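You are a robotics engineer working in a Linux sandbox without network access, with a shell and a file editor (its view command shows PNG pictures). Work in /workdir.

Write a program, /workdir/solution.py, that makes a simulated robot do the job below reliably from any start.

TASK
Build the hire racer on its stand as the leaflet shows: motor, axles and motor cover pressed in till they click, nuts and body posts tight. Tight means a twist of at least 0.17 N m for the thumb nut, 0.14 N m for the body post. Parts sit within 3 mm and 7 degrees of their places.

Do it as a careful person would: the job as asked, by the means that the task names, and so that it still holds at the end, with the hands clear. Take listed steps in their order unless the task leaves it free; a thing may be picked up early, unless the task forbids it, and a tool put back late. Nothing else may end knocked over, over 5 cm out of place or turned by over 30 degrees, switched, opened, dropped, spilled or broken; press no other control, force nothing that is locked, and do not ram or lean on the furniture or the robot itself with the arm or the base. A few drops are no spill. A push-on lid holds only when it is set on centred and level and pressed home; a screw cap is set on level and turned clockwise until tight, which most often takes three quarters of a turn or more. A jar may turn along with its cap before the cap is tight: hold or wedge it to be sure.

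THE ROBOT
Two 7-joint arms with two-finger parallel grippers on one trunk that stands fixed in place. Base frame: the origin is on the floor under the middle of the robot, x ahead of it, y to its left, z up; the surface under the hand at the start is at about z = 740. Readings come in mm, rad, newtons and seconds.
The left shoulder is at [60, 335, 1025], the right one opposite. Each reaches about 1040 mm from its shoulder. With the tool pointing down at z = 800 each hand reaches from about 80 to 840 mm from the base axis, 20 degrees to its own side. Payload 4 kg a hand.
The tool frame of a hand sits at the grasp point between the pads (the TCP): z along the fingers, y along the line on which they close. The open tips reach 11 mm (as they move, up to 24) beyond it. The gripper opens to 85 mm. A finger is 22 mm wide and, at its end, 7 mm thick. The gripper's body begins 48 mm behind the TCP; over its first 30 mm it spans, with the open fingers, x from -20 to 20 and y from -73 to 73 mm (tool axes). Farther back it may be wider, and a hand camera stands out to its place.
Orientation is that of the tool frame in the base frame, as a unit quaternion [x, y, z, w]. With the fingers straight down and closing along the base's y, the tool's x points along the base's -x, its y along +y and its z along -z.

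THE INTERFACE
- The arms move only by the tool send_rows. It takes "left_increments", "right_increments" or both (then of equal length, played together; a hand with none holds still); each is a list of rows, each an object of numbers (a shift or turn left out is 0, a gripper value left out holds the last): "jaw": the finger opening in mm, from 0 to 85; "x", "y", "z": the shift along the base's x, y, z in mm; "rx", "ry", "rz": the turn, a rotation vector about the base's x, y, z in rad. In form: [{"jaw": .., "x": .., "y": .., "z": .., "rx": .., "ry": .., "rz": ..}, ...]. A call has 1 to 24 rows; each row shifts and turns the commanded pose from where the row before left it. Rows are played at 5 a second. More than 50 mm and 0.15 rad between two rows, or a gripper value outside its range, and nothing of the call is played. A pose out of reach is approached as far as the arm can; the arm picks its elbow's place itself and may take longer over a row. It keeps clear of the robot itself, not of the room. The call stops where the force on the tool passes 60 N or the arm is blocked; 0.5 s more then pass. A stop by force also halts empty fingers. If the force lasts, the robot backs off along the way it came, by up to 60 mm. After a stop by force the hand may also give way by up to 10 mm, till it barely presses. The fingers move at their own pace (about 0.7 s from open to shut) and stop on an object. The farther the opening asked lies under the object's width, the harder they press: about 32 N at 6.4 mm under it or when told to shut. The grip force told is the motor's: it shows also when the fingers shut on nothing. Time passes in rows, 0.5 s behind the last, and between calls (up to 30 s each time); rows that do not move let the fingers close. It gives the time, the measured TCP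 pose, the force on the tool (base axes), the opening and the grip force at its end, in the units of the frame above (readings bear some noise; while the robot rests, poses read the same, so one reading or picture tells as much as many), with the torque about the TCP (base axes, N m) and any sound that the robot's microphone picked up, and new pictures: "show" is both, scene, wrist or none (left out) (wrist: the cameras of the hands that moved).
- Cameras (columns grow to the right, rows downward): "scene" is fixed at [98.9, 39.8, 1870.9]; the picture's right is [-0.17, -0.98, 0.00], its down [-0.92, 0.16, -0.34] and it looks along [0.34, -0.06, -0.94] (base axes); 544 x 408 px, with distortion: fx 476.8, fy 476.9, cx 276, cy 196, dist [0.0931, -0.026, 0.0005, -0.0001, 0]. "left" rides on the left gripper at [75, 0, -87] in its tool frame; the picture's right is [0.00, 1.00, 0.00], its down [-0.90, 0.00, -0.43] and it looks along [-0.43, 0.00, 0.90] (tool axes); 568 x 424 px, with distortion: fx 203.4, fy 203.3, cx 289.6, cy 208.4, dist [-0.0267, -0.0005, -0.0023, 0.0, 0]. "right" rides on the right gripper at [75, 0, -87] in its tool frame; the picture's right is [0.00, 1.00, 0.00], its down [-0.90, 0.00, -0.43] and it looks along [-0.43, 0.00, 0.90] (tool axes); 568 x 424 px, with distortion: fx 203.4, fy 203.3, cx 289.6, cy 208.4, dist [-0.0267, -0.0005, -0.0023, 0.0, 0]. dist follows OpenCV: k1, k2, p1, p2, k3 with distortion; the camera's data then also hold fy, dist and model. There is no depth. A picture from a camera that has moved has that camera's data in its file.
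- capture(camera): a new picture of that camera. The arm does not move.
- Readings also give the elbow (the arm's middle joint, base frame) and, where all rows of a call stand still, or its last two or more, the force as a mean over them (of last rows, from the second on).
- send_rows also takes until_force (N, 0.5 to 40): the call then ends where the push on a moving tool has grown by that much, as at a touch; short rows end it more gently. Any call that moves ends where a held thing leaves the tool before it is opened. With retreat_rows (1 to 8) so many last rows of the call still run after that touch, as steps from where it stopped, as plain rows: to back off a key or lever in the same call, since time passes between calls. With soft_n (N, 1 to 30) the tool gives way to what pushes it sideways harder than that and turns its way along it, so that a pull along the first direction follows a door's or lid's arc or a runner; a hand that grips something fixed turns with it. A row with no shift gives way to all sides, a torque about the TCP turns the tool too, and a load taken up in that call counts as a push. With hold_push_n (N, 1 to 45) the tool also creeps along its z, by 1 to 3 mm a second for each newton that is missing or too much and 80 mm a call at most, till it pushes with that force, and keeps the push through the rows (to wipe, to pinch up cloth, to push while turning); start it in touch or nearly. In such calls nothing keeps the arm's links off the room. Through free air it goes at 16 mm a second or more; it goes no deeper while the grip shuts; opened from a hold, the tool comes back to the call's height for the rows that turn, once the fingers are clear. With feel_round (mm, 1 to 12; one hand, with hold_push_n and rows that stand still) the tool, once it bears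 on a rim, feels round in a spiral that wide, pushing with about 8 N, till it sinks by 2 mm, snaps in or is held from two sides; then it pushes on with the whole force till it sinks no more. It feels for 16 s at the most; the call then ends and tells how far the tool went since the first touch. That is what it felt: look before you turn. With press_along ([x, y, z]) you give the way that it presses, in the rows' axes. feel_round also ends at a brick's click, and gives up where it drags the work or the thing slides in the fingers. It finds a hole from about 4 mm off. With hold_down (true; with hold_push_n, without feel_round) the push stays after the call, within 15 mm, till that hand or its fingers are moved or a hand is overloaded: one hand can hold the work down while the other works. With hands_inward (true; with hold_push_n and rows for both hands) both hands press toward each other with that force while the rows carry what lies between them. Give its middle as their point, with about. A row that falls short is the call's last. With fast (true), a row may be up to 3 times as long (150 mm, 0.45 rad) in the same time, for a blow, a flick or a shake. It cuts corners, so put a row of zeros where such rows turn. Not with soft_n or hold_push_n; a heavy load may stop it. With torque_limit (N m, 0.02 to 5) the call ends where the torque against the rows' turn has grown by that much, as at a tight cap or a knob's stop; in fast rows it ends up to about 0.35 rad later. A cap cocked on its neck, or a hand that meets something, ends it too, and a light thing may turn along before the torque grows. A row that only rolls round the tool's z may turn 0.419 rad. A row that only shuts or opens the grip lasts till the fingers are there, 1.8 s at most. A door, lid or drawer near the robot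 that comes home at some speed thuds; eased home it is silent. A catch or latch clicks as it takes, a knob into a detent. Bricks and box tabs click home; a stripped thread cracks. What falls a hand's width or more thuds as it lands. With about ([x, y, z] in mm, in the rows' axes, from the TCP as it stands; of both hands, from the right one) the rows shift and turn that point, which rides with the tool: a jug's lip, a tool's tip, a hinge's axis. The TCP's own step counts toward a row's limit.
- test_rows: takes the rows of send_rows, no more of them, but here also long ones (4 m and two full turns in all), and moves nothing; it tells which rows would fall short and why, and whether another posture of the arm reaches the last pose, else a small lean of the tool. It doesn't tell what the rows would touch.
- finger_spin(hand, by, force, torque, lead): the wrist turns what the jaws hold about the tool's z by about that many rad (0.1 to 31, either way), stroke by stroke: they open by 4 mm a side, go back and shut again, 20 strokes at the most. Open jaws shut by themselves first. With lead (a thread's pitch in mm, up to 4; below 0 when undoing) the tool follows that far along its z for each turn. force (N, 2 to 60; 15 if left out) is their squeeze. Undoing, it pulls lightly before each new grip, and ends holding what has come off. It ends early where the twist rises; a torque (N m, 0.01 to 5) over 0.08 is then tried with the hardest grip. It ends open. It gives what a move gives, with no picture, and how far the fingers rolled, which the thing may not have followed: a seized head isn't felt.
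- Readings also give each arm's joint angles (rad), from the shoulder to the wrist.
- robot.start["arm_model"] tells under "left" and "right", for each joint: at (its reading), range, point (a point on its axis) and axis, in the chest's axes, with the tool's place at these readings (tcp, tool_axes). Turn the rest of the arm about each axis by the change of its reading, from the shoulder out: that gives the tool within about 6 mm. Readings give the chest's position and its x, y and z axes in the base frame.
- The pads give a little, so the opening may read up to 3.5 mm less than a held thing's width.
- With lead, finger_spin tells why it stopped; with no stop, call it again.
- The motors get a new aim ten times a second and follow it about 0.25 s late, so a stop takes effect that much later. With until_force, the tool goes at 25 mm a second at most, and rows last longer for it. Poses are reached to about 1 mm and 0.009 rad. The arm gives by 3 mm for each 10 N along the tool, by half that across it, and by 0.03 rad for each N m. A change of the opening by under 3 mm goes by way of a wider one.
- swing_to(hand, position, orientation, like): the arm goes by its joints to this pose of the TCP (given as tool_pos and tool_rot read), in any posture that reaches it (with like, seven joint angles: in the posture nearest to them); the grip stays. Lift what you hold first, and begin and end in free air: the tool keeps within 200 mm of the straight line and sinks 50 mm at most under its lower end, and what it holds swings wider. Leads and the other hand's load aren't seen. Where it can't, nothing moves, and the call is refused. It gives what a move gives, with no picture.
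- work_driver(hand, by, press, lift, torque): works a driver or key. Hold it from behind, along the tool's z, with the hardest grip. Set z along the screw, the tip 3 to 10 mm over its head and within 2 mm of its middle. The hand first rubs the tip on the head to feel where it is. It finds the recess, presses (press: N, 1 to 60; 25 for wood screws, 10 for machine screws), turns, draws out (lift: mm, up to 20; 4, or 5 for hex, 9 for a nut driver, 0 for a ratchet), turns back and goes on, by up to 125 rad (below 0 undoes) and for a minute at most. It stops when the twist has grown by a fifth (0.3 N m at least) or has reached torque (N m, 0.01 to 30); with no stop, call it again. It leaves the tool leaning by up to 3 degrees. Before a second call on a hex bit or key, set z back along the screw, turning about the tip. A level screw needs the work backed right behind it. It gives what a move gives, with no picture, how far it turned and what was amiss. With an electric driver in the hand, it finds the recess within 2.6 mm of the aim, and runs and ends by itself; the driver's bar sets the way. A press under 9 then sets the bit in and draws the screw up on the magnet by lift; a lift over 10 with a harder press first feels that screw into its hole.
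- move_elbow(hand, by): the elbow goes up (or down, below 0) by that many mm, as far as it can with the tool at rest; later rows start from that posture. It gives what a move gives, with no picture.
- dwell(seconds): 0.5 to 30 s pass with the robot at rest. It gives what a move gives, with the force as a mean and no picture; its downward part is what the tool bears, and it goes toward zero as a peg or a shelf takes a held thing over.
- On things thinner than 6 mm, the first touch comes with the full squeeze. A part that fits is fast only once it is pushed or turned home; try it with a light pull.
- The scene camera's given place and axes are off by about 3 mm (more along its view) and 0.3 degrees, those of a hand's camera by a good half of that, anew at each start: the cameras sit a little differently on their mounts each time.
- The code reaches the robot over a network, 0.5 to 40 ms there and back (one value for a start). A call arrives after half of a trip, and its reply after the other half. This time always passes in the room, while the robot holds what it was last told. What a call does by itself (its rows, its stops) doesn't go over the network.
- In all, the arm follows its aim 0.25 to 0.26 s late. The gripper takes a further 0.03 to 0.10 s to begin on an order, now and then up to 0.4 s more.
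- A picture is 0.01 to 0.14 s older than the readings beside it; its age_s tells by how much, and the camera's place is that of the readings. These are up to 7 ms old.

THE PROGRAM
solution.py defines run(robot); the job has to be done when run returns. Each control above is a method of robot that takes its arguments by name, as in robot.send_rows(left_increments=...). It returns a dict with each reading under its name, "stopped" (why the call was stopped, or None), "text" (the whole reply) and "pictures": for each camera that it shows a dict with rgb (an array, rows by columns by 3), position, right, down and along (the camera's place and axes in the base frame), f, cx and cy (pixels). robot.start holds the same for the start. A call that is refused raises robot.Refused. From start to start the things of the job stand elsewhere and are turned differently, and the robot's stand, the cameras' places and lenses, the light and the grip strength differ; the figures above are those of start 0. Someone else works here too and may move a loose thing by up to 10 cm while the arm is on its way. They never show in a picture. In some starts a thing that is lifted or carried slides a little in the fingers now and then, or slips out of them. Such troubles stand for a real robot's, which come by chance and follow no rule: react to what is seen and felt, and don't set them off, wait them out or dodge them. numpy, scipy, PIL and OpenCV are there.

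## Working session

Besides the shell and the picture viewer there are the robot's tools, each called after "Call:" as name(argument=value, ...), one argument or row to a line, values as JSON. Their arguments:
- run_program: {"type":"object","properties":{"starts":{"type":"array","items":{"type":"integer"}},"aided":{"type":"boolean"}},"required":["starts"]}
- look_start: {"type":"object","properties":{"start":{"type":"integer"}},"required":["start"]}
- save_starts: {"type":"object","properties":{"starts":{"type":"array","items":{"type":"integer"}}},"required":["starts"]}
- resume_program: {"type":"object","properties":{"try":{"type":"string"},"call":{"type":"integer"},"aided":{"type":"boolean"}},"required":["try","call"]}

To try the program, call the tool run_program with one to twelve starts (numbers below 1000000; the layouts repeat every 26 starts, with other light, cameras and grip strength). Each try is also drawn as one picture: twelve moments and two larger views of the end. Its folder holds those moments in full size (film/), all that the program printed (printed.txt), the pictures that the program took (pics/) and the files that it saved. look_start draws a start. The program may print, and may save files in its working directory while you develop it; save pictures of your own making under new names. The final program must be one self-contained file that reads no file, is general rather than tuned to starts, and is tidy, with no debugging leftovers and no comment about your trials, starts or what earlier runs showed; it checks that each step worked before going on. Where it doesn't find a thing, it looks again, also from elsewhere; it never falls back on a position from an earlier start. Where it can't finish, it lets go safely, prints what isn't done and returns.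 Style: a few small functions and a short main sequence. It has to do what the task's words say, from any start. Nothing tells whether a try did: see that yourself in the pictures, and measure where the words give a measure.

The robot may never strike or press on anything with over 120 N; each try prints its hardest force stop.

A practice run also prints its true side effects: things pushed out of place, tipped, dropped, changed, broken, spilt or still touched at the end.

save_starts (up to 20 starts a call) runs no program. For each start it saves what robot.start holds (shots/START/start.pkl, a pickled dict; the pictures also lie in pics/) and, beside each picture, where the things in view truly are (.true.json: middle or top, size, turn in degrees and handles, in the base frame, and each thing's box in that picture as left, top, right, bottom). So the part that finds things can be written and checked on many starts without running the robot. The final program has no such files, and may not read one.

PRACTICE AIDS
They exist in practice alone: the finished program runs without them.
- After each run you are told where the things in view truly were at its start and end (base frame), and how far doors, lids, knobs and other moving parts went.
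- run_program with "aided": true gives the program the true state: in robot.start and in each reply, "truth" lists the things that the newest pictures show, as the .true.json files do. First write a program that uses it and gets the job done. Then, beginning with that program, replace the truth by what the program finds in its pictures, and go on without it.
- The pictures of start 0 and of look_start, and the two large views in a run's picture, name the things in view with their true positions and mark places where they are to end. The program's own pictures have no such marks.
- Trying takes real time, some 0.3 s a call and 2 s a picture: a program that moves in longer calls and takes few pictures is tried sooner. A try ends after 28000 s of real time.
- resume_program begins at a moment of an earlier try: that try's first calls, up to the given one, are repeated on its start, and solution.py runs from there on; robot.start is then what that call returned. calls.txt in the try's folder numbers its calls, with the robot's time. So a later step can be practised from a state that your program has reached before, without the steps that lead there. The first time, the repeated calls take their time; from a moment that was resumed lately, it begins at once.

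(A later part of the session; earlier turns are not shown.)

```bash
cd /workdir; cat src/60_grasp.py
```

```text
# ---------------------------------------------------------------- picking up and putting down

Grasp = namedtuple("Grasp", "hand thing tool grip width opening end")
LEANS = np.radians([0, 12, -12, 22, -22, 30, -30, 38, -38, 45, -45, 58, -58])
COMPASS = np.array([(np.cos(angle), np.sin(angle), 0) for angle in np.arange(0, WHOLE, HALF / 6)])
DODGES = ((0, 0), (0, 3.8), (0.15, 0), (-0.15, 0), (0.27, 0), (-0.27, 0))


class Hold:
    """A thing in the fingers: their opening, its pose in the tool frame, and its outline as the camera saw it."""

    def __init__(self, thing, width, at, seen):
        self.thing, self.width, self.at, self.seen = thing, width, at, seen


def pinched(tool, at, grip, width):
    """Where a part at that pose lies in the tool frame once the fingers have centred it and set it square."""
    shift, turn = gap(np.eye(4), inverse(tool @ pad(width)) @ at @ grip)
    return pad(width) @ pose(shift * (1, 0, 1), turn * (0, 1, 0)) @ inverse(grip)


def opening_at(bench, tool, width, thing):
    """The opening that leaves the fingers most room at this pose, and that room."""
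    best = (width + 6, -np.inf)
    for margin in (8, 5.5, 3.5, 2.2):
        if best[1] < margin - 1:
            room = bench.room(moved(tool, [(gripper(round(width + 2 * margin)), np.eye(4))]), thing, margin - 1)
            best = max(best, (width + 2 * margin, room), key=lambda option: option[1])
    return best


def spare_pinches(part, at):
    """For a part that doesn't stand upright: across its whole size along each axis, above its middle."""
    if at[2, 2] > 0.9:
        return []
    if part is AERIAL:
        return [(ACROSS, 4.6, (0, 0, z)) for z in (85, 35, 12)]
    size = part.shape.high - part.shape.low
    point = np.clip(25 * at[2, :3], *np.outer((-1, 1), np.maximum(size / 2 - 7, 0)))
    return [(line, size @ line, part.shape.middle + point * (1 - line)) for line in np.eye(3) if size @ line < 73]


def pinches(thing, leaning):
    """Every way to take the thing: a first cost, the tool's pose, the pads' pose on the part and the width.

    A leaning hand may also stay a little shy, or swerve: sideways on a round part, and by rolling on any other.
    The finger tips keep off the table, but they have to touch it for an aerial that lies there.
    """
    part = thing.part
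    floor, most_sunk = (TABLE - 0.5, 10) if part is AERIAL else (TABLE + 2, 5)
    for rank, (closing, width, point) in enumerate(part.pinches + spare_pinches(part, thing.at)):
        yaws = np.arange(0, HALF, ROUND) if part.period == ROUND and not closing[2] else [0]
        for line in (sign * (thing.at @ pose(turn=UP * yaw))[:3, :3] @ closing for sign in SIDES for yaw in yaws):
            if abs(line[2]) > (0.3 if len(yaws) > 1 else 0.72):
                continue
            down = unit(line * line[2] - UP)
            steepest = pose(apply(thing.at, point), np.c_[np.cross(line, down), line, down])
            for lean, (swerve, shy) in itertools.product(LEANS, DODGES) if leaning else [(0, (0, 0))]:
                pads = steepest @ pose(turn=EY * lean)
                dodge = pose(EX * 22 * swerve) if part.period == ROUND else pose(turn=EX * swerve)
                tool = shifted(pads, UP * shy) @ dodge @ inverse(pad(width))
                sunk = floor - lowest(moved(tool, [(gripper(round(width)), np.eye(4))]))
                if sunk < most_sunk:
                    cost = 1.5 * rank + 6 * np.arccos(min(1, -tool[2, 2])) + 20 * abs(swerve) + shy + 10 * max(0, abs(line[2]) - 0.3)
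                    yield cost, shifted(tool, UP * max(0, sunk)), inverse(thing.at) @ pads, width


def room_to_leave(bench, tool, width, thing):
    """The room for the fingers at this pose, both while they hold the thing and once they have opened."""
    return min(opening_at(bench, tool, width, thing)[1], bench.room(moved(tool, [(gripper(round(width)), np.eye(4))]), thing, 3))


def end_cost(bench, hand, thing, held, width, end):
    """The cost of leaving a held thing at that pose."""
    tool = end @ inverse(held)
    strain = hand.strain(tool)
    if np.isinf(strain):
        return strain
    room = room_to_leave(bench, tool, width, thing)
    return np.inf if room < -1 else strain + max(0, 3 - room)


def holds_well(part, held, width):
    """Whether both pads, and nothing else of the fingers, meet a part that lies so in the tool frame."""
    x, z = np.mgrid[-10:11:2, -14:5:2].reshape(2, -1)
    pads = [apply(inverse(held) @ pad(width), np.c_[x, np.full(len(x), side * (width / 2 - 1.8)), z]) for side in SIDES]
    return (all(part.shape.distance(points, 1) < 0 for points in pads)
            and clearance([(gripper(round(width + 3)), np.eye(4))], [(part.shape, held)], 1) >= 0)


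def access(bench, thing, tool, grip, width):
    """The opening with which the fingers get round the thing at this pose, and the cost of a tight squeeze."""
    if not holds_well(thing.part, pinched(tool, thing.at, grip, width), width):
        return width, np.inf
    opening, room = opening_at(bench, tool, width, thing)
    fingers = [(gripper(round(opening)), np.eye(4))]
    free = (room >= 1 and all(bench.room(moved(tool @ pose((0, 0, -back)), fingers), thing, 1) >= 1 for back in (15, 30, 50))
            and bench.room(moved(tool, [(gripper(round(width)), np.eye(4))]), thing, 1) > -0.5
            and clearance(moved(tool, fingers), [(thing.part.shape, thing.at)], 0.5) >= 0)
    return opening, 1.5 * max(0, 5 - room) if free else np.inf


def plan_grasp(bench, thing, choices, leaning=False):
    """The easiest grasp from which the same hand can leave the thing at a pose from one of these lists, or None."""
    ways = [way for way in pinches(thing, leaning) if all(apart(way[1], tool) > 5 for tool in thing.barred)]
    options = sorted(((way[0] + hand.strain(way[1]) + 2 * (hand is not bench.hand), index, hand)
                      for index, way in enumerate(ways) for hand in bench.hands), key=lambda option: option[0])
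    access_to = functools.cache(lambda index: access(bench, thing, *ways[index][1:]))
    best, best_cost = None, np.inf
    for ends in itertools.takewhile(lambda _: best is None, choices):
        for cost, index, hand in itertools.takewhile(lambda option: option[0] < best_cost, options):
            _, tool, grip, width = ways[index]
            held = pinched(tool, thing.at, grip, width)
            reached = sorted((end for end in ends if end[2, :3] @ held[2, :3] < -0.45 and np.isfinite(hand.strain(end @ inverse(held)))),
                             key=lambda end: abs(hand.wrist(end @ inverse(held)) - hand.wrist(tool)))
            opening, squeeze = access_to(index) if reached else (width, np.inf)
            for end in itertools.takewhile(lambda _: cost + squeeze < best_cost, reached[:6]):
                total = cost + squeeze + end_cost(bench, hand, thing, held, width, end)
                if total < best_cost - 0.5:
                    best, best_cost = Grasp(hand, thing, tool, grip, width, opening, end), total
    return best


def plan_direct(bench, thing):
    """A grasp that takes the thing straight to its seat: only from lying true, and with the hand upright; or None."""
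    seats = [[spun(bench.car @ pose(thing.place), turn) for turn in np.arange(0, WHOLE, thing.part.period)]]
    if thing.part is AERIAL:
        return plan_grasp(bench, thing, seats) or plan_grasp(bench, thing, seats, leaning=True)
    return plan_grasp(bench, thing, seats) if lies_true(thing.part, thing.at) else None


def good_places(bench, thing):
    """Lists of poses, each at one free place, from which the thing can go straight to its seat."""
    was, taken = thing.at, bench.scene(thing) + [(step[1].shape, bench.car @ pose(step[2])) for step in STEPS]
    for spot in bench.free_places(thing.part, [was, bench.car @ pose(thing.place)]):
        poses = []
        for at in (spun(spot, yaw_of(bench.car) + turn) for turn in np.arange(0, WHOLE, HALF / 4)):
            if clearance([(thing.part.shape, at)], taken, 32) >= 32:
                thing.at = at
                poses += [at] if (poses and thing.part in (NUT, POST)) or plan_direct(bench, thing) else []
                thing.at = was
        if poses:
            yield poses


def halfway_places(bench, thing):
    """Lists of poses, each out in the open: so that the thing tips onto its foot, else on a side, else turned as it is.

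    The front axle rests on its wheels at any roll, so it is rolled upright by stages.
    """
    def rights_itself(at):
        corners = apply(at, shape.corners)
        return (corners[corners[:, 2].argmin()] - corners.mean(0))[:2] @ unit(at[:2, 2]) > 3

    def crowding(spot):
        return np.linalg.norm(gap(spot, bench.car)[0]) / 8 - clearance([(NUT.shape, spot)], scene, 130)

    part, shape, scene = thing.part, thing.part.shape, bench.scene(thing)
    spots = sorted((spot for spot in bench.free_places(NUT, []) if apart(spot, pose(thing.at[:3, 3])) > 60), key=crowding)[:60:8]
    tipped = list(filter(rights_itself, (pose(turn=axis * np.radians(angle)) for axis in (EX, -EX, EY, -EY) for angle in (20, 45, 75))))
    on_side = ways_to_lie(part)[1:-1] if thing.at[2, 2] < -0.3 else []
    if part.period == ROUND:
        on_side = [at @ pose(turn=UP * roll) for at in on_side for roll in np.arange(0, WHOLE, HALF / 4)]
    stages = [tipped, on_side]
    if part is FRONT_AXLE:
        stages = [[pose(turn=EY * roll * side) for side in SIDES] for roll in (0.65, 1.57, 2.22) if thing.at[2, 2] < np.cos(roll + 0.1)]
    for rests in stages + [[flattened(part, thing.at)]]:
        rests = [shifted(at, UP * (TABLE - lowest([(shape, at)])) - apply(at, shape.middle) * (1, 1, 0)) for at in rests]
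        for spot in spots:
            poses = [level(*spot[:2, 3], 0, yaw) @ rest for rest in rests for yaw in np.arange(0, WHOLE, HALF / 4)]
            yield [at for at in poses if clearance([(shape, at)], scene, 25) >= 25]


def plan_aside(bench, thing):
    """A grasp, with the hand leaning if need be, that takes the thing to a better place or turns it more upright; or None."""
    places = itertools.chain(itertools.islice(good_places(bench, thing), 0, 30, 3), halfway_places(bench, thing))
    return plan_grasp(bench, thing, places, leaning=True)


def close_views(bench, hand, tool, count, jaw=None):
    """Pictures of what the fingers would hold at this pose."""
    offsets = [(-60, 20, -65), (-10, -20, -70), (-60, -20, -65), (-10, 20, -70), (25, 0, -80), (-30, 0, -120), (0, 0, -100), (0, 0, -150)]
    poses = [at for at in (tool @ pose(offset) for offset in offsets)
             if hand.reaches(at) and bench.room(moved(at, hand.fingers(jaw))) >= 12]
    views = []
    for at in poses[:count]:
        bench.travel(hand, at, jaw if not views else None)
        views.append(hand.look())
    return views


def confirm(bench, grasp):
    """Look at the thing from close by, and seek it if it doesn't show there. True if it is about where expected."""
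    thing, was = grasp.thing, grasp.thing.at
    at, share = resolve(close_views(bench, grasp.hand, grasp.tool, 2, grasp.opening), thing.part, was, bench.scene(thing))
    if share >= 0.42 and np.linalg.norm(gap(was, at)[0]) < 15:
        thing.at = at
        return True
    seek(bench, thing)
    return np.linalg.norm(gap(was, thing.at)[0]) < 15


def way_in(bench, tool, bodies, thing):
    """The nearest pose back along the fingers where these bodies on the tool stand free."""
    poses = [tool @ pose((0, 0, -back)) for back in (30, 45, 60, 75, 90)]
    return next((at for at in poses if bench.room(moved(at, bodies), thing, 8) >= 8), poses[-1])


def reach_in(bench, hand, tool, opening, thing=None):
    """Bring the open fingers gently down round something."""
    above = way_in(bench, tool, hand.fingers(opening), thing)
    bench.travel(hand, above, opening)
    hand.settle(above, 1.5)
    stopped = hand.go(tool, 5, until_force=5)
    if apart(hand.at, tool) > (4 if stopped else 10):
        hand.go(above, 10)
        if thing:
            thing.sure, thing.barred = False, thing.barred[-3:] + [tool]
        raise Trouble("the fingers met something on their way down")
    hand.settle(tool)


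def way_out(bench, hand):
    """The level shift that frees a held part from under the chassis or from beside something else."""
    thing = hand.hold.thing
    bodies, scene = moved(hand.at, [(thing.part.shape, hand.hold.at)]), bench.scene(thing)

    def room(shift, heights):
        return min(clearance(moved(pose(shift + UP * height), bodies), scene, 3) for height in heights)

    shifts = [np.zeros(3)] + [way * length for length in (4, 8, 14, 22, 32, 45, 60) for way in COMPASS]
    tight = min(2, room(shifts[0], [3]) - 0.5)
    return next((shift for shift in shifts if room(shift, range(12, 60, 6)) >= 2.5 and room(shift / 2, [3]) >= tight
                 and room(shift, [3]) >= tight and bench.room(moved(shifted(hand.at, shift + 3 * UP), hand.fingers()), thing) > 0.5), shifts[0])


def pick_up(bench, grasp):
    hand, thing = grasp.hand, grasp.thing
    reach_in(bench, hand, grasp.tool, grasp.opening, thing)
    hand.jaw(0)
    if abs(hand.width - grasp.width) > 3.5:
        thing.sure = False
        raise Trouble(f"the fingers missed the {thing.part.name}")
    view = hand.look()
    held = pinched(view.tool, thing.at, grasp.grip, grasp.width)
    hand.hold = Hold(thing, hand.width, held, as_seen(view, thing.part.shape, view.tool @ held, bench.scene(thing)))
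    thing.sure = False
    shift = np.zeros(3) if thing.part is AERIAL else way_out(bench, hand)
    if shift.any():
        hand.go(shifted(hand.at, 3 * UP), 3)
        hand.go(shifted(hand.at, shift), 5, until_force=6)
    if hand.go(hand.within_reach(shifted(hand.at, 30 * UP)), 5, until_force=10):
        raise Trouble(f"the {thing.part.name} caught on something")


def follow_aerial(hold, view, pivot):
    """The aerial's sides show no slide, so go by where its green begins and ends."""
    def near_side(at, heights):
        return view.project(apply(view.tool @ at, np.outer(heights, UP)) + 2.3 * view.tool[:3, 0])

    def slid(step):
        return hold.at @ pivot @ pose(turn=EY * step[1] / 10) @ pose(UP * step[0] * 10) @ inverse(pivot)

    pixels = near_side(hold.at, np.arange(-60, 125, 0.25))
    red, green, blue = cv2.blur(view.sample(pixels + np.outer((-0.7, 0, 0.7), (1, 0))[:, None]).mean(0), (1, 5)).T
    surplus = green - np.maximum(red, blue)
    nearby = maximum_filter1d(surplus * (surplus > 0.3 * (green + 5)), 49)
    rows = pixels[(nearby > 0) & (surplus > nearby / 2), 1]
    if not len(rows):
        raise Trouble("the aerial doesn't show in the fingers")

    def residuals(step):
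        return near_side(slid(step), (0.5, 97))[:, 1] - rows[[0, -1]]

    if (np.abs(residuals((0, 0))) > (1.5, 4)).any():
        found = least_squares(residuals, (0, 0)).x
        if np.abs(found).max() > 5:
            raise Trouble("the aerial has shifted in the fingers")
        hold.at = slid(found)


def follow_slide(hold, view, others):
    """Compare the held part with its picture at the grip, and take up any slide or tipping between the pads."""
    at, pivot = view.tool @ hold.at, inverse(hold.at) @ pad(hold.width)
    if hold.thing.part is AERIAL:
        return follow_aerial(hold, view, pivot)

    def trial(slide, tip):
        start = at @ pivot @ pose(UP * slide, EY * tip) @ inverse(pivot)
        found, share = fit([view], hold.seen, start, (1.5, 0.3, 4, 0.005, 0.08, 0.005), others, (4, 2, 1.5), pivot)
        shift, turn = gap(np.eye(4), inverse(at @ pivot) @ found @ pivot)
        return share - 0.02 * np.linalg.norm((shift[0], shift[2] / (3 if shift[2] > 0 else 1), turn[1] * 20)), found

    still = fit([view], hold.seen, at, (0.1, 0.3, 0.1, 0.003, 0.001, 0.003), others, (1.5,), pivot)[1]
    if still < 0.7:
        share, found = max((trial(*start) for start in itertools.product((0, 4, 8), (0, 0.1, -0.1, 0.22, -0.22))), key=lambda t: t[0])
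        if max(share, still) < 0.3:
            raise Trouble(f"the {hold.thing.part.name} has shifted in the fingers")
        if share > still + 0.1:
            hold.at = inverse(view.tool) @ found


def let_go(bench, hand):
    """Open the fingers as far as there is room, and draw them back."""
    hold, hand.hold = hand.hold, None
    hand.jaw(min(85, opening_at(bench, hand.at, hand.width, hold and hold.thing)[0]))
    hand.go(hand.within_reach(hand.at @ pose((0, 0, -50))), 15)


def put_down(bench, hand, place):
    hold, thing = hand.hold, hand.hold.thing
    bench.travel(hand, shifted(place, 30 * UP) @ inverse(hold.at))
    try:
        follow_slide(hold, hand.look(), bench.scene())
    except Trouble:
        hand.hold = hold if hand.width > 1 else None
    tool = place @ inverse(hold.at)
    hand.go(shifted(tool, 15 * UP))
    hand.go(shifted(tool, -5 * UP), 2, until_force=4)
    thing.at = flattened(thing.part, hand.at @ hold.at)
    let_go(bench, hand)
    thing.sure = True


def set_aside(bench, thing):
    """Move a thing to a better place; one that was lying over has to be looked at afresh."""
    grasp, upright = plan_aside(bench, thing), thing.at[2, 2] > 0.9
    if grasp:
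        pick_up(bench, grasp)
        put_down(bench, grasp.hand, grasp.end)
        if not upright:
            seek(bench, thing)
    return grasp


def drag_out(bench, thing):
    """Draw a thing towards the open with the shut fingers pressed lightly on top of it."""
    shape, scene = thing.part.shape, bench.scene(thing)
    way = max(50 * COMPASS, key=lambda way: sum(clearance([(shape, shifted(thing.at, way * share))], scene, 40 * share) / share
                                                for share in (0.1, 0.3, 0.6, 1)))
    points, normals, _ = skin(shape)
    tops = sorted(apply(thing.at, points[normals @ thing.at[2, :3] > 0.85]),
                  key=lambda top: np.hypot(*(top - apply(thing.at, shape.middle))[:2]) / 4 - top[2])
    for top, hand, wrist in itertools.product(tops, bench.hands, (0, 0.8, -0.8, 1.6)):
        tool = hand.upright(top + UP * (pad(0)[2, 3] + 5), wrist)
        if all(hand.strain(at) < 5 and bench.room(moved(at, hand.fingers(0)), thing) > 2 for at in (tool, shifted(tool, way / 2))):
            bench.travel(hand, shifted(tool, 20 * UP), jaw=0)
            hand.go(shifted(tool, -4 * UP), 2, until_force=2)
            hand.go(hand.within_reach(shifted(hand.at, way)), 5, hold_push_n=3)
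            hand.go(hand.within_reach(shifted(hand.at, 40 * UP)), 10)
            return seek(bench, thing)
    raise Trouble(f"there is no way to take the {thing.part.name}")


def work_free(bench, thing):
    """For a thing that the fingers can't get round: look again, and then move a loose neighbour aside or drag it out."""
    def neighbours():
        return [other for other in bench.things if other.sure and other is not thing
                and clearance([(thing.part.shape, thing.at)], [(other.part.shape, other.at)], 35) < 35]

    for other in neighbours() + [thing]:
        seek(bench, other)
    if not plan_aside(bench, thing) and not any(set_aside(bench, other) for other in neighbours()):
        drag_out(bench, thing)


def ready_to_take(bench, thing, grasp):
    """True once the thing is seen to lie where this grasp expects it; without a grasp, it is worked free first."""
    return confirm(bench, grasp) if grasp else work_free(bench, thing)


def in_the_way(bench, thing, part, place):
    """Whether the part would meet the thing on its way into its seat, or shut it in once there."""
    room = clearance([(part.shape, bench.car @ pose(place))], [(thing.part.shape, thing.at)], 30)
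    if room < 8 or room >= 30:
        return room < 8
    bench.built.append((part.shape, pose(place)))
    grasp = plan_direct(bench, thing)
    bench.built.pop()
    return grasp is None or grasp.opening < grasp.width + 10


def make_room(bench, part, place):
    for thing in bench.things * 2:
        if thing.sure and (thing.part is not part or part in (NUT, POST)) and in_the_way(bench, thing, part, place):
            if ready_to_take(bench, thing, plan_aside(bench, thing)):
                set_aside(bench, thing)


def fetch(bench, part, place):
    """Get such a part into a hand that can take it to its seat, by way of a better place if need be."""
    make_room(bench, part, place)
    things = [thing for thing in bench.things if thing.part is part]
    for thing in things:
        thing.place = place
    for _ in range(10):
        thing = min(things, key=lambda thing: (not thing.sure, not (thing.sure and plan_direct(bench, thing))))
        if not thing.sure:
            seek(bench, thing)
        elif ready_to_take(bench, thing, plan_direct(bench, thing) or plan_aside(bench, thing)):
            grasp = plan_direct(bench, thing)
            if grasp:
                pick_up(bench, grasp)
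                return grasp.hand, pose(place, UP * (yaw_of(grasp.end) - yaw_of(bench.car)))
            set_aside(bench, thing)
    raise Trouble(f"the {part.name} couldn't be fetched")
```

```bash
cd /workdir; cat src/50_bench.py; cat src/40_hand.py
```

```text
# ---------------------------------------------------------------- the bench: what is where, and ways between

class Thing:
    """A loose part, its place on the car, and where it was last seen.

    sure is false once it has to be sought again; barred lists the poses at which the fingers didn't get round it.
    """

    def __init__(self, part):
        self.part, self.at, self.sure, self.barred = part, None, False, []
        self.place = next(step[2] for step in STEPS if step[1] is part)


def lowered(hand, stops, target, load, scene):
    """The way through the stops in short steps, as low as there is room: what slips from the fingers hasn't far to fall."""
    def floor(at):
        below = shifted(at, -10 * UP)
        free = lowest(moved(below, load)) > TABLE + 28 and hand.reaches(below) and clearance(moved(below, load), scene, 16) >= 16
        return floor(below) if free else at[2, 3]

    poses = stops[:1] + [at for a, b in zip(stops, stops[1:]) for at in hand.path(a, b, 20)[1:]]
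    floors, index = np.array([floor(at) for at in poses]), np.arange(len(poses))
    floors[[0, -1]] = np.maximum(floors[[0, -1]], (hand.at[2, 3], target[2, 3]))
    floors = np.max(floors - 20 * np.maximum(0, np.abs(index - index[:, None]) - 1), 1)
    return [shifted(at, UP * min(0, z - at[2, 3])) for at, z in zip(poses, floors)]


class Bench:
    """Both hands and all that is known of the table. built lists (shape, pose in car axes)."""

    def __init__(self, robot):
        self.hands = [Hand(robot, side) for side in ("left", "right")]
        self.hand = self.hands[0]
        self.things = [Thing(part) for part in KIT]
        self.car = self.table = self.leaflet = None
        self.fixed, self.strangers, self.built = [], [], []

    def racer(self):
        return [(CHASSIS, self.car)] + moved(self.car, self.built)

    def scene(self, but=None):
        loose = [(thing.part.shape, thing.at) for thing in self.things if thing.sure and thing is not but]
        return [(LEAFLET, self.leaflet)] + self.fixed + self.strangers + self.racer() + loose

    def room(self, bodies, but=None, most=15.0):
        """The gap between these (shape, pose) and all else, the table too."""
        return clearance(bodies, self.scene(but), min(most, lowest(bodies) - TABLE + 2))

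    def use(self, hand):
        """One hand works at a time; the other waits at its side."""
        if hand is not self.hand:
            self.travel(self.hand, self.hand.home)
            self.hand = hand

    def travel(self, hand, target, jaw=None):
        """Go up, across and down, by the lowest way that keeps clear of everything."""
        self.use(hand)
        if apart(hand.at, target) < 6 and jaw is None:
            return hand.settle(target)
        if not self.gets_there(hand, target, jaw) or hand.twisted():
            hand.untwist()
            if not self.gets_there(hand, target, jaw):
                hand.missed.append(hand.span(target))
                raise Trouble(f"the {hand.side} hand can't reach that far")

    def gets_there(self, hand, target, jaw):
        load = hand.fingers(max(hand.width, jaw or 0))
        if hand.hold:
            part = hand.hold.thing.part
            load += [(part.shape, hand.hold.at)] + [(part.shape, hand.hold.at @ pose(-AERIAL_SLIDE * UP))] * (part is AERIAL)
        scene = self.scene() + [body for other in self.hands if other is not hand for body in moved(other.at, other.fingers())]
        far = np.linalg.norm((target - hand.at)[:2, 3]) > 100
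        stops = self.route(hand, target, load, scene, (75, 100, 135, 180, 290) if far else (25, 50, 75, 100, 135, 180))
        legs = [[stop] for stop in stops]
        if hand.hold and far and len(stops) > 1:
            poses = lowered(hand, stops, target, load, scene)
            legs = [poses[:1], poses[1:]]
        for index, leg in enumerate(legs + [[target]]):
            if index == 1 or apart(hand.at, leg[-1]) > 3:
                was = hand.at
                stopped = hand.go(leg[0], jaw=jaw if index == 1 else None, onward=leg[1:])
                if "blocked" in (stopped or ""):
                    hand.missed.append(hand.span(hand.at))
                    hand.go(towards(hand.at, was, 40 / max(40, apart(hand.at, was))), 15)
                if stopped:
                    raise Trouble(f"the {hand.side} hand didn't get through: {stopped}")
                if apart(hand.at, leg[-1]) > 20:
                    return False
        return True

    def route(self, hand, target, load, scene, heights):
        """The corners of a level way from above the hand to above the target, if need be in front of the leaflet."""
        def inner(at, behind):
            near = 330 + WRIST_LENGTH * np.hypot(*at[:2, 2])
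            return shifted(at, EX * (np.clip(at[0, 3], near, self.leaflet[0, 3] + behind) - at[0, 3]))

        best, best_gap = None, 3.0
        for height, behind in itertools.product(heights, (None, 0, -120)):
            ends = [hand.within_reach(shifted(at, UP * max(0, TABLE + height - lowest(moved(at, load))))) for at in (hand.at, target)]
            stops = [ends[0], *(inner(at, behind) for at in ends if behind is not None), ends[1]]
            gap_ = 14.0
            for at in (at for a, b in zip(stops, stops[1:]) for at in hand.path(a, b, 20)):
                gap_ = clearance(moved(at, load), scene, gap_ if hand.reaches(at) else min(gap_, 4))
                if gap_ <= best_gap:
                    break
            if gap_ > best_gap:
                best, best_gap = [stops[0]] + [b for a, b in zip(stops, stops[1:]) if apart(a, b) > 0.1], gap_
            if best_gap >= 14:
                break
        if best is None:
            raise Trouble(f"the {hand.side} hand finds no free way")
        return best

    def view_from(self, hand, at):
        """A picture from this pose, or from as much higher as it takes to keep clear."""
        while self.room(moved(hand.within_reach(at), hand.fingers())) < 15:
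            at = shifted(at, UP * 15)
        self.travel(hand, hand.within_reach(at))
        return hand.look()

    def free_places(self, part, near):
        """Places on the table with room round them, the nearest first."""
        spots = np.mgrid[200:800:25, -500:501:25].reshape(2, -1).T
        inside = (spots @ self.table.normals[:-2, :2].T - self.table.offsets[:-2]).max(1) < -35 - part.shape.radius / 2
        spots = spots[inside & (spots[:, 0] < self.leaflet[0, 3] - 100)]
        for spot in sorted(spots, key=lambda spot: sum(np.linalg.norm(spot - at[:2, 3]) ** 2 for at in near)):
            yield shifted(ways_to_lie(part)[0], (*spot, 0))


def survey(hand, wrist):
    """Picture the hand's half of the table from above."""
    views = []
    for x, y in ((400, 420), (400, 150), (650, 150), (650, 420)):
        hand.go(hand.upright((x, y * hand.sign, 1040), wrist))
        views.append(hand.look())
    hand.go(hand.home)
    return views


def find_fixtures(bench, views):
    """Find the leaflet, the stand with the chassis, the table, and the rack with the aerial in it."""
    chart = Chart(views, (120, -780), (1150, 780))
    bench.leaflet = find_leaflet(chart)
    chart.explain([(LEAFLET, bench.leaflet)])
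    car = chart.locate(JIG, ways_to_lie(JIG)[:1])
    if car is None:
        raise Trouble("the stand wasn't found")
    bench.table = chart.table_round(car[:3, 3])
    for hand in bench.hands:
        hand.table_side = max(hand.table_side, *(hand.sign * bench.table.corners[:, 1]))
    chart.blank_outside(bench.table)
    chart.explain([(JIG.shape, car)])
    rack = chart.locate(RACK, ways_to_lie(RACK)[:1])
    if rack is None:
        raise Trouble("the rack wasn't found")
    rack = max((rack, spun(rack, HALF)),
               key=lambda at: refine(chart.best_views(AERIAL.shape, at @ SOCKET), AERIAL, at @ SOCKET, [(RACK.shape, at)])[1])
    bench.car, bench.fixed, bench.strangers = car, [(STAND, car), (RACK.shape, rack)], [(AERIAL.shape, rack @ SOCKET)]


def take_stock(bench, views):
    """Find all loose parts, and whatever else stands on the table."""
    chart = Chart(views, bench.table.low[:2], bench.table.high[:2])
    chart.blank_outside(bench.table)
    chart.known += bench.fixed
    chart.explain([(LEAFLET, bench.leaflet)] + bench.racer())
    for thing in bench.things:
        at = chart.locate(thing.part, ways_to_lie(thing.part), [bench.fixed[1][1] @ SOCKET] * (thing.part is AERIAL))
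        thing.sure = at is not None
        if thing.sure:
            thing.at = at
            chart.explain([(thing.part.shape, at)])
    chart.explain(bench.fixed)
    bench.strangers = chart.strangers()


def calibrate(bench, hand, earlier):
    """Find how the camera sits on the hand, and the chassis with it, from four sides; correct its earlier views."""
    def trial(depth):
        car = bench.car
        for view in views:
            view.at = view.tool @ MOUNT @ pose(UP * depth)
        for reaches in ((12, 8), (8, 5), (5, 3), (3, 2), (2, 1.5), (1.5, 1.5)):
            car, share = fit(views, CHASSIS, car, (5, 5, 0, 0, 0, 0.05), bench.fixed, reaches, mount_slack=(2, 2, 2, 0.005, 0.005, 0.005))
        return share, car, inverse(views[0].tool) @ views[0].at

    along = np.sign((hand.shoulder - bench.car[:3, 3]) @ bench.car[:3, 0])
    views = [bench.view_from(hand, hand.upright(apply(bench.car, (along * x, 0, 125)), wrist) @ pose((-35, 0, 0)))
             for x, wrist in ((110, 2.3), (20, 0.8), (100, -0.8), (20, -2.3))]
    share, car, mount = max(map(trial, (0, 4, -4)), key=lambda found: found[0])
    if share < 0.4:
        raise Trouble("the chassis doesn't show as expected")
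    bench.car, hand.mount = car, mount
    for view in earlier + views:
        view.at = view.tool @ mount
    return earlier + views


def look_round(bench, thing):
    """Find a part round where it was: from high up, and then from close by, to see which way up it lies."""
    views, thing.sure = [], False
    for wrists in ((-2, 0, 2), (2.3, 0.8, -0.8, -2.3)):
        x, y, z = apply(thing.at, thing.part.shape.middle)
        hand = min(bench.hands, key=lambda hand: hand.stretch(hand.upright((x, y, z))) - 100 * (hand is bench.hand))
        bench.travel(hand, hand.at, jaw=85)
        point, back = ((x, y, z + 50), 15) if views else ((x, y, TABLE + 170), 0)
        views += [bench.view_from(hand, hand.upright(point, wrist) @ pose(back * EX)) for wrist in wrists]
        at = find_fallen(views, thing.part, thing.at, bench.scene(thing), bench.table)
        if at is None:
            break
        thing.at, thing.sure = at, True


def seek(bench, thing):
    """Look for a part round where it was, and then over the whole table."""
    if thing.at is not None:
        look_round(bench, thing)
    for wrist in (0.0, 2.7):
        if not thing.sure:
            bench.travel(bench.hand, bench.hand.home, jaw=85)
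            take_stock(bench, [view for hand in bench.hands for view in survey(hand, wrist)])
            if thing.sure:
                look_round(bench, thing)
    if not thing.sure:
        raise Trouble(f"the {thing.part.name} wasn't found")


# ---------------------------------------------------------------- the hands

DOWN = pose(turn=np.diag([-1.0, 1.0, -1.0]))
UPPER_ARM, FOREARM, FOLDED, ARM, WRIST_LENGTH, WRIST_RANGE = 420.0, 314.0, 235.0, 728.0, 309.5, 2.8
STILL = {"z": 0.0}


class Trouble(Exception):
    """A step didn't go as planned."""


class Hand:
    """One arm with its gripper and camera. hold is what it holds; clicks counts the catches newly heard to take, less those that popped.

    Each move lands a little off its aim, by chance; mean is the pose with that averaged out over count short moves.
    """

    def __init__(self, robot, side):
        self.robot, self.side, self.mount = robot, side, MOUNT
        self.sign = 1 if side == "left" else -1
        self.shoulder = np.array([60.0, 335.0 * self.sign, 1025.0])
        self.home = self.upright((370, 480 * self.sign, 1000))
        self.hold, self.clicks, self.missed, self.table_side = None, 0, [], 500.0
        self.read(robot.start)
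        self.mean, self.count = self.at, 0

    def read(self, reply):
        self.at = pose(reply[self.side + "_tool_pos"], Rotation.from_quat(reply[self.side + "_tool_rot"]).as_matrix())
        self.width = reply[self.side + "_gripper_width"]
        self.roll = reply[self.side + "_joint angles"][6]
        self.load = -reply.get(self.side + "_mean force", reply[self.side + "_contact_force"])[2]
        heard = " ".join(line for line in reply.get("text", "").splitlines() if line.startswith("heard"))
        self.clicks += heard.count("snap") + heard.count("click") - heard.count("pop")
        if self.hold and self.width < self.hold.width - 3:
            self.mean, self.count = self.at, 0
            raise Trouble(f"the {self.hold.thing.part.name} slipped from the fingers")
        return reply

    def send(self, rows, **options):
        """Play rows; tells why they were stopped, if they were."""
        was = self.at
        stopped = self.read(self.robot.send_rows(**{self.side + "_increments": rows}, **options))["stopped"]
        if options or apart(was, self.at) > 1.5:
            self.mean, self.count = self.at, 0
        return stopped

    def jaw(self, width):
        self.send([{"jaw": float(width)}])

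    def bearing(self, at):
        x, y = at[:2, 3] - self.shoulder[:2]
        return np.arctan2(y, x)

    def wrist(self, at):
        """The last joint's angle at this pose, were the elbow straight up."""
        return wrap(np.pi - self.sign * (yaw_of(at @ DOWN) - self.bearing(at)))

    def twisted(self):
        """Whether the forearm has turned over, as it may when the hand leans."""
        return self.at[2, 2] < -0.95 and abs(wrap(self.wrist(self.at) - self.roll)) > 1.6

    def span(self, at):
        """The way from the shoulder to the wrist."""
        return at[:3, 3] - WRIST_LENGTH * at[:3, 2] - self.shoulder

    def stretch(self, at):
        return np.linalg.norm(self.span(at))

    def reaches(self, at, spare=-3.0):
        """Whether the wrist is in range, over the table, clear of the other arm, and not where the arm has failed before."""
        span = self.span(at)
        return (FOLDED + spare < np.linalg.norm(span) < ARM - spare
                and span[0] > 125 + 2 * spare and self.sign * (span + self.shoulder)[1] < self.table_side + 15 - spare
                and np.hypot(span[0], span[1] + 2 * self.shoulder[1]) > 210 + 3 * spare
                and all(np.linalg.norm(span - missed) > 30 + 6 * spare for missed in self.missed))

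    def strain(self, at):
        """How awkward a pose is for the arm; infinite where it can't be reached."""
        span, stretch, wrist = self.span(at), self.stretch(at), abs(self.wrist(at))
        if not self.reaches(at, 12) or wrist > WRIST_RANGE + 0.05 or at[2, 2] > -0.45:
            return np.inf
        slope = np.arccos((FOREARM ** 2 + stretch ** 2 - UPPER_ARM ** 2) / (2 * FOREARM * stretch)) - np.arcsin(span[2] / stretch)
        bend = np.arctan2(-at[2, 2], at[:3, 2] @ unit(span * (1, 1, 0))) - slope
        return max(0, stretch - 650) / 25 + 3 * max(0, wrist - 2.2) + 15 * max(0, 0.3 - bend)

    def within_reach(self, at):
        """The pose, moved level towards the shoulder or away from it as far as it takes."""
        span = self.span(at)
        out = np.hypot(*span[:2])
        least, most = (np.sqrt(max(0, limit ** 2 - span[2] ** 2)) for limit in (FOLDED, ARM))
        return shifted(at, (np.clip(out, least, most) - out) * unit(span * (1, 1, 0)))

    def upright(self, position, wrist=0.0):
        """The pose with the fingers down and the wrist at this angle."""
        return level(*position, self.bearing(pose(position)) + self.sign * (np.pi - wrist)) @ DOWN

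    def path(self, start, target, step=45.0):
        """Poses along the straight line, turning the way round that the wrist allows."""
        shift = target[:3, 3] - start[:3, 3]
        spin = wrap(yaw_of(target @ inverse(start)))
        if abs(spin) > 0.1:
            now = self.roll + wrap(self.wrist(start) - self.roll)
            wanted = self.bearing(target) - self.bearing(start) - self.sign * (self.wrist(target) - now)
            spin = wanted + wrap(spin - wanted)
        lean = gap(start, spun(target, -spin))[1]
        count = int(np.ceil(max(np.linalg.norm(shift) / step, np.hypot(spin, np.linalg.norm(lean)) / 0.135, 0.5)))
        return [spun(pose(start[:3, 3] + shift * share, pose(turn=lean * share)[:3, :3] @ start[:3, :3]), spin * share)
                for share in np.linspace(0, 1, count + 1)]

    def go(self, target, step=45.0, jaw=None, onward=(), **options):
        """Go straight to the target, and from there through the poses of onward, one a row."""
        poses, count = [*self.path(self.mean, target, step), *onward], self.count
        rows = [dict(zip(("x", "y", "z", "rx", "ry", "rz"), map(float, np.concatenate(gap(a, b))))) for a, b in zip(poses, poses[1:])]
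        if jaw is not None:
            rows[0]["jaw"] = float(jaw)
        for first in range(0, len(rows), 24):
            stopped, target = self.send(rows[first:first + 24], **options), poses[:first + 25][-1]
            if stopped or apart(self.at, target) > 20:
                break
        self.count = min(3, count + 1) if apart(poses[0], target) < 55 and apart(self.at, target) < 2.5 and not stopped else 1
        self.mean = towards(target, self.at, 1 / self.count)
        return stopped

    def settle(self, target, within=0.6):
        for _ in range(3):
            if apart(self.mean, target) > within:
                self.go(target)

    def swing(self, target):
        """Go by the joints, to the posture with the elbow up."""
        like = [self.sign * self.bearing(target), 0.4, 0, 1.4, 0, 1.4, self.wrist(target)]
        try:
            self.read(self.robot.swing_to(hand=self.side, position=target[:3, 3].tolist(), like=list(map(float, like)),
                                          orientation=Rotation.from_matrix(target[:3, :3]).as_quat().tolist()))
        except self.robot.Refused as refusal:
            raise Trouble(f"the {self.side} arm can't swing there: {refusal}")
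        self.mean, self.count = self.at, 0

    def untwist(self):
        """Go straight up and in, and swing home from there."""
        for x in (self.at[0, 3], min(400, self.at[0, 3])):
            self.go(self.within_reach(pose((x, self.at[1, 3], 1040), self.at[:3, :3])))
        self.swing(self.home)

    def push(self, force, rows=6, **options):
        return self.send([STILL] * rows, hold_push_n=force, press_along=[0, 0, -1], **options)

    def turn(self, angle, step=0.41, sink=0.0, **options):
        """Roll clockwise as seen from above."""
        count = int(np.ceil(abs(angle) / step + 1e-6))
        return self.send([{"rz": float(-angle / count), "z": float(-sink / count)}] * count, **options)

    def fingers(self, width=None):
        return [(gripper(round(self.width if width is None else width)), np.eye(4))]

    def look(self):
        self.send([STILL] * 2)
        picture = self.robot.capture(camera=self.side)["pictures"][self.side]
        turn = Rotation.from_matrix(np.array([picture[k] for k in ("right", "down", "along")]).T).as_matrix()
        tool = pose(self.at[:3, 3], turn @ MOUNT[:3, :3].T)
        return View(picture, tool, self.mount, moved(tool, self.fingers()))
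```

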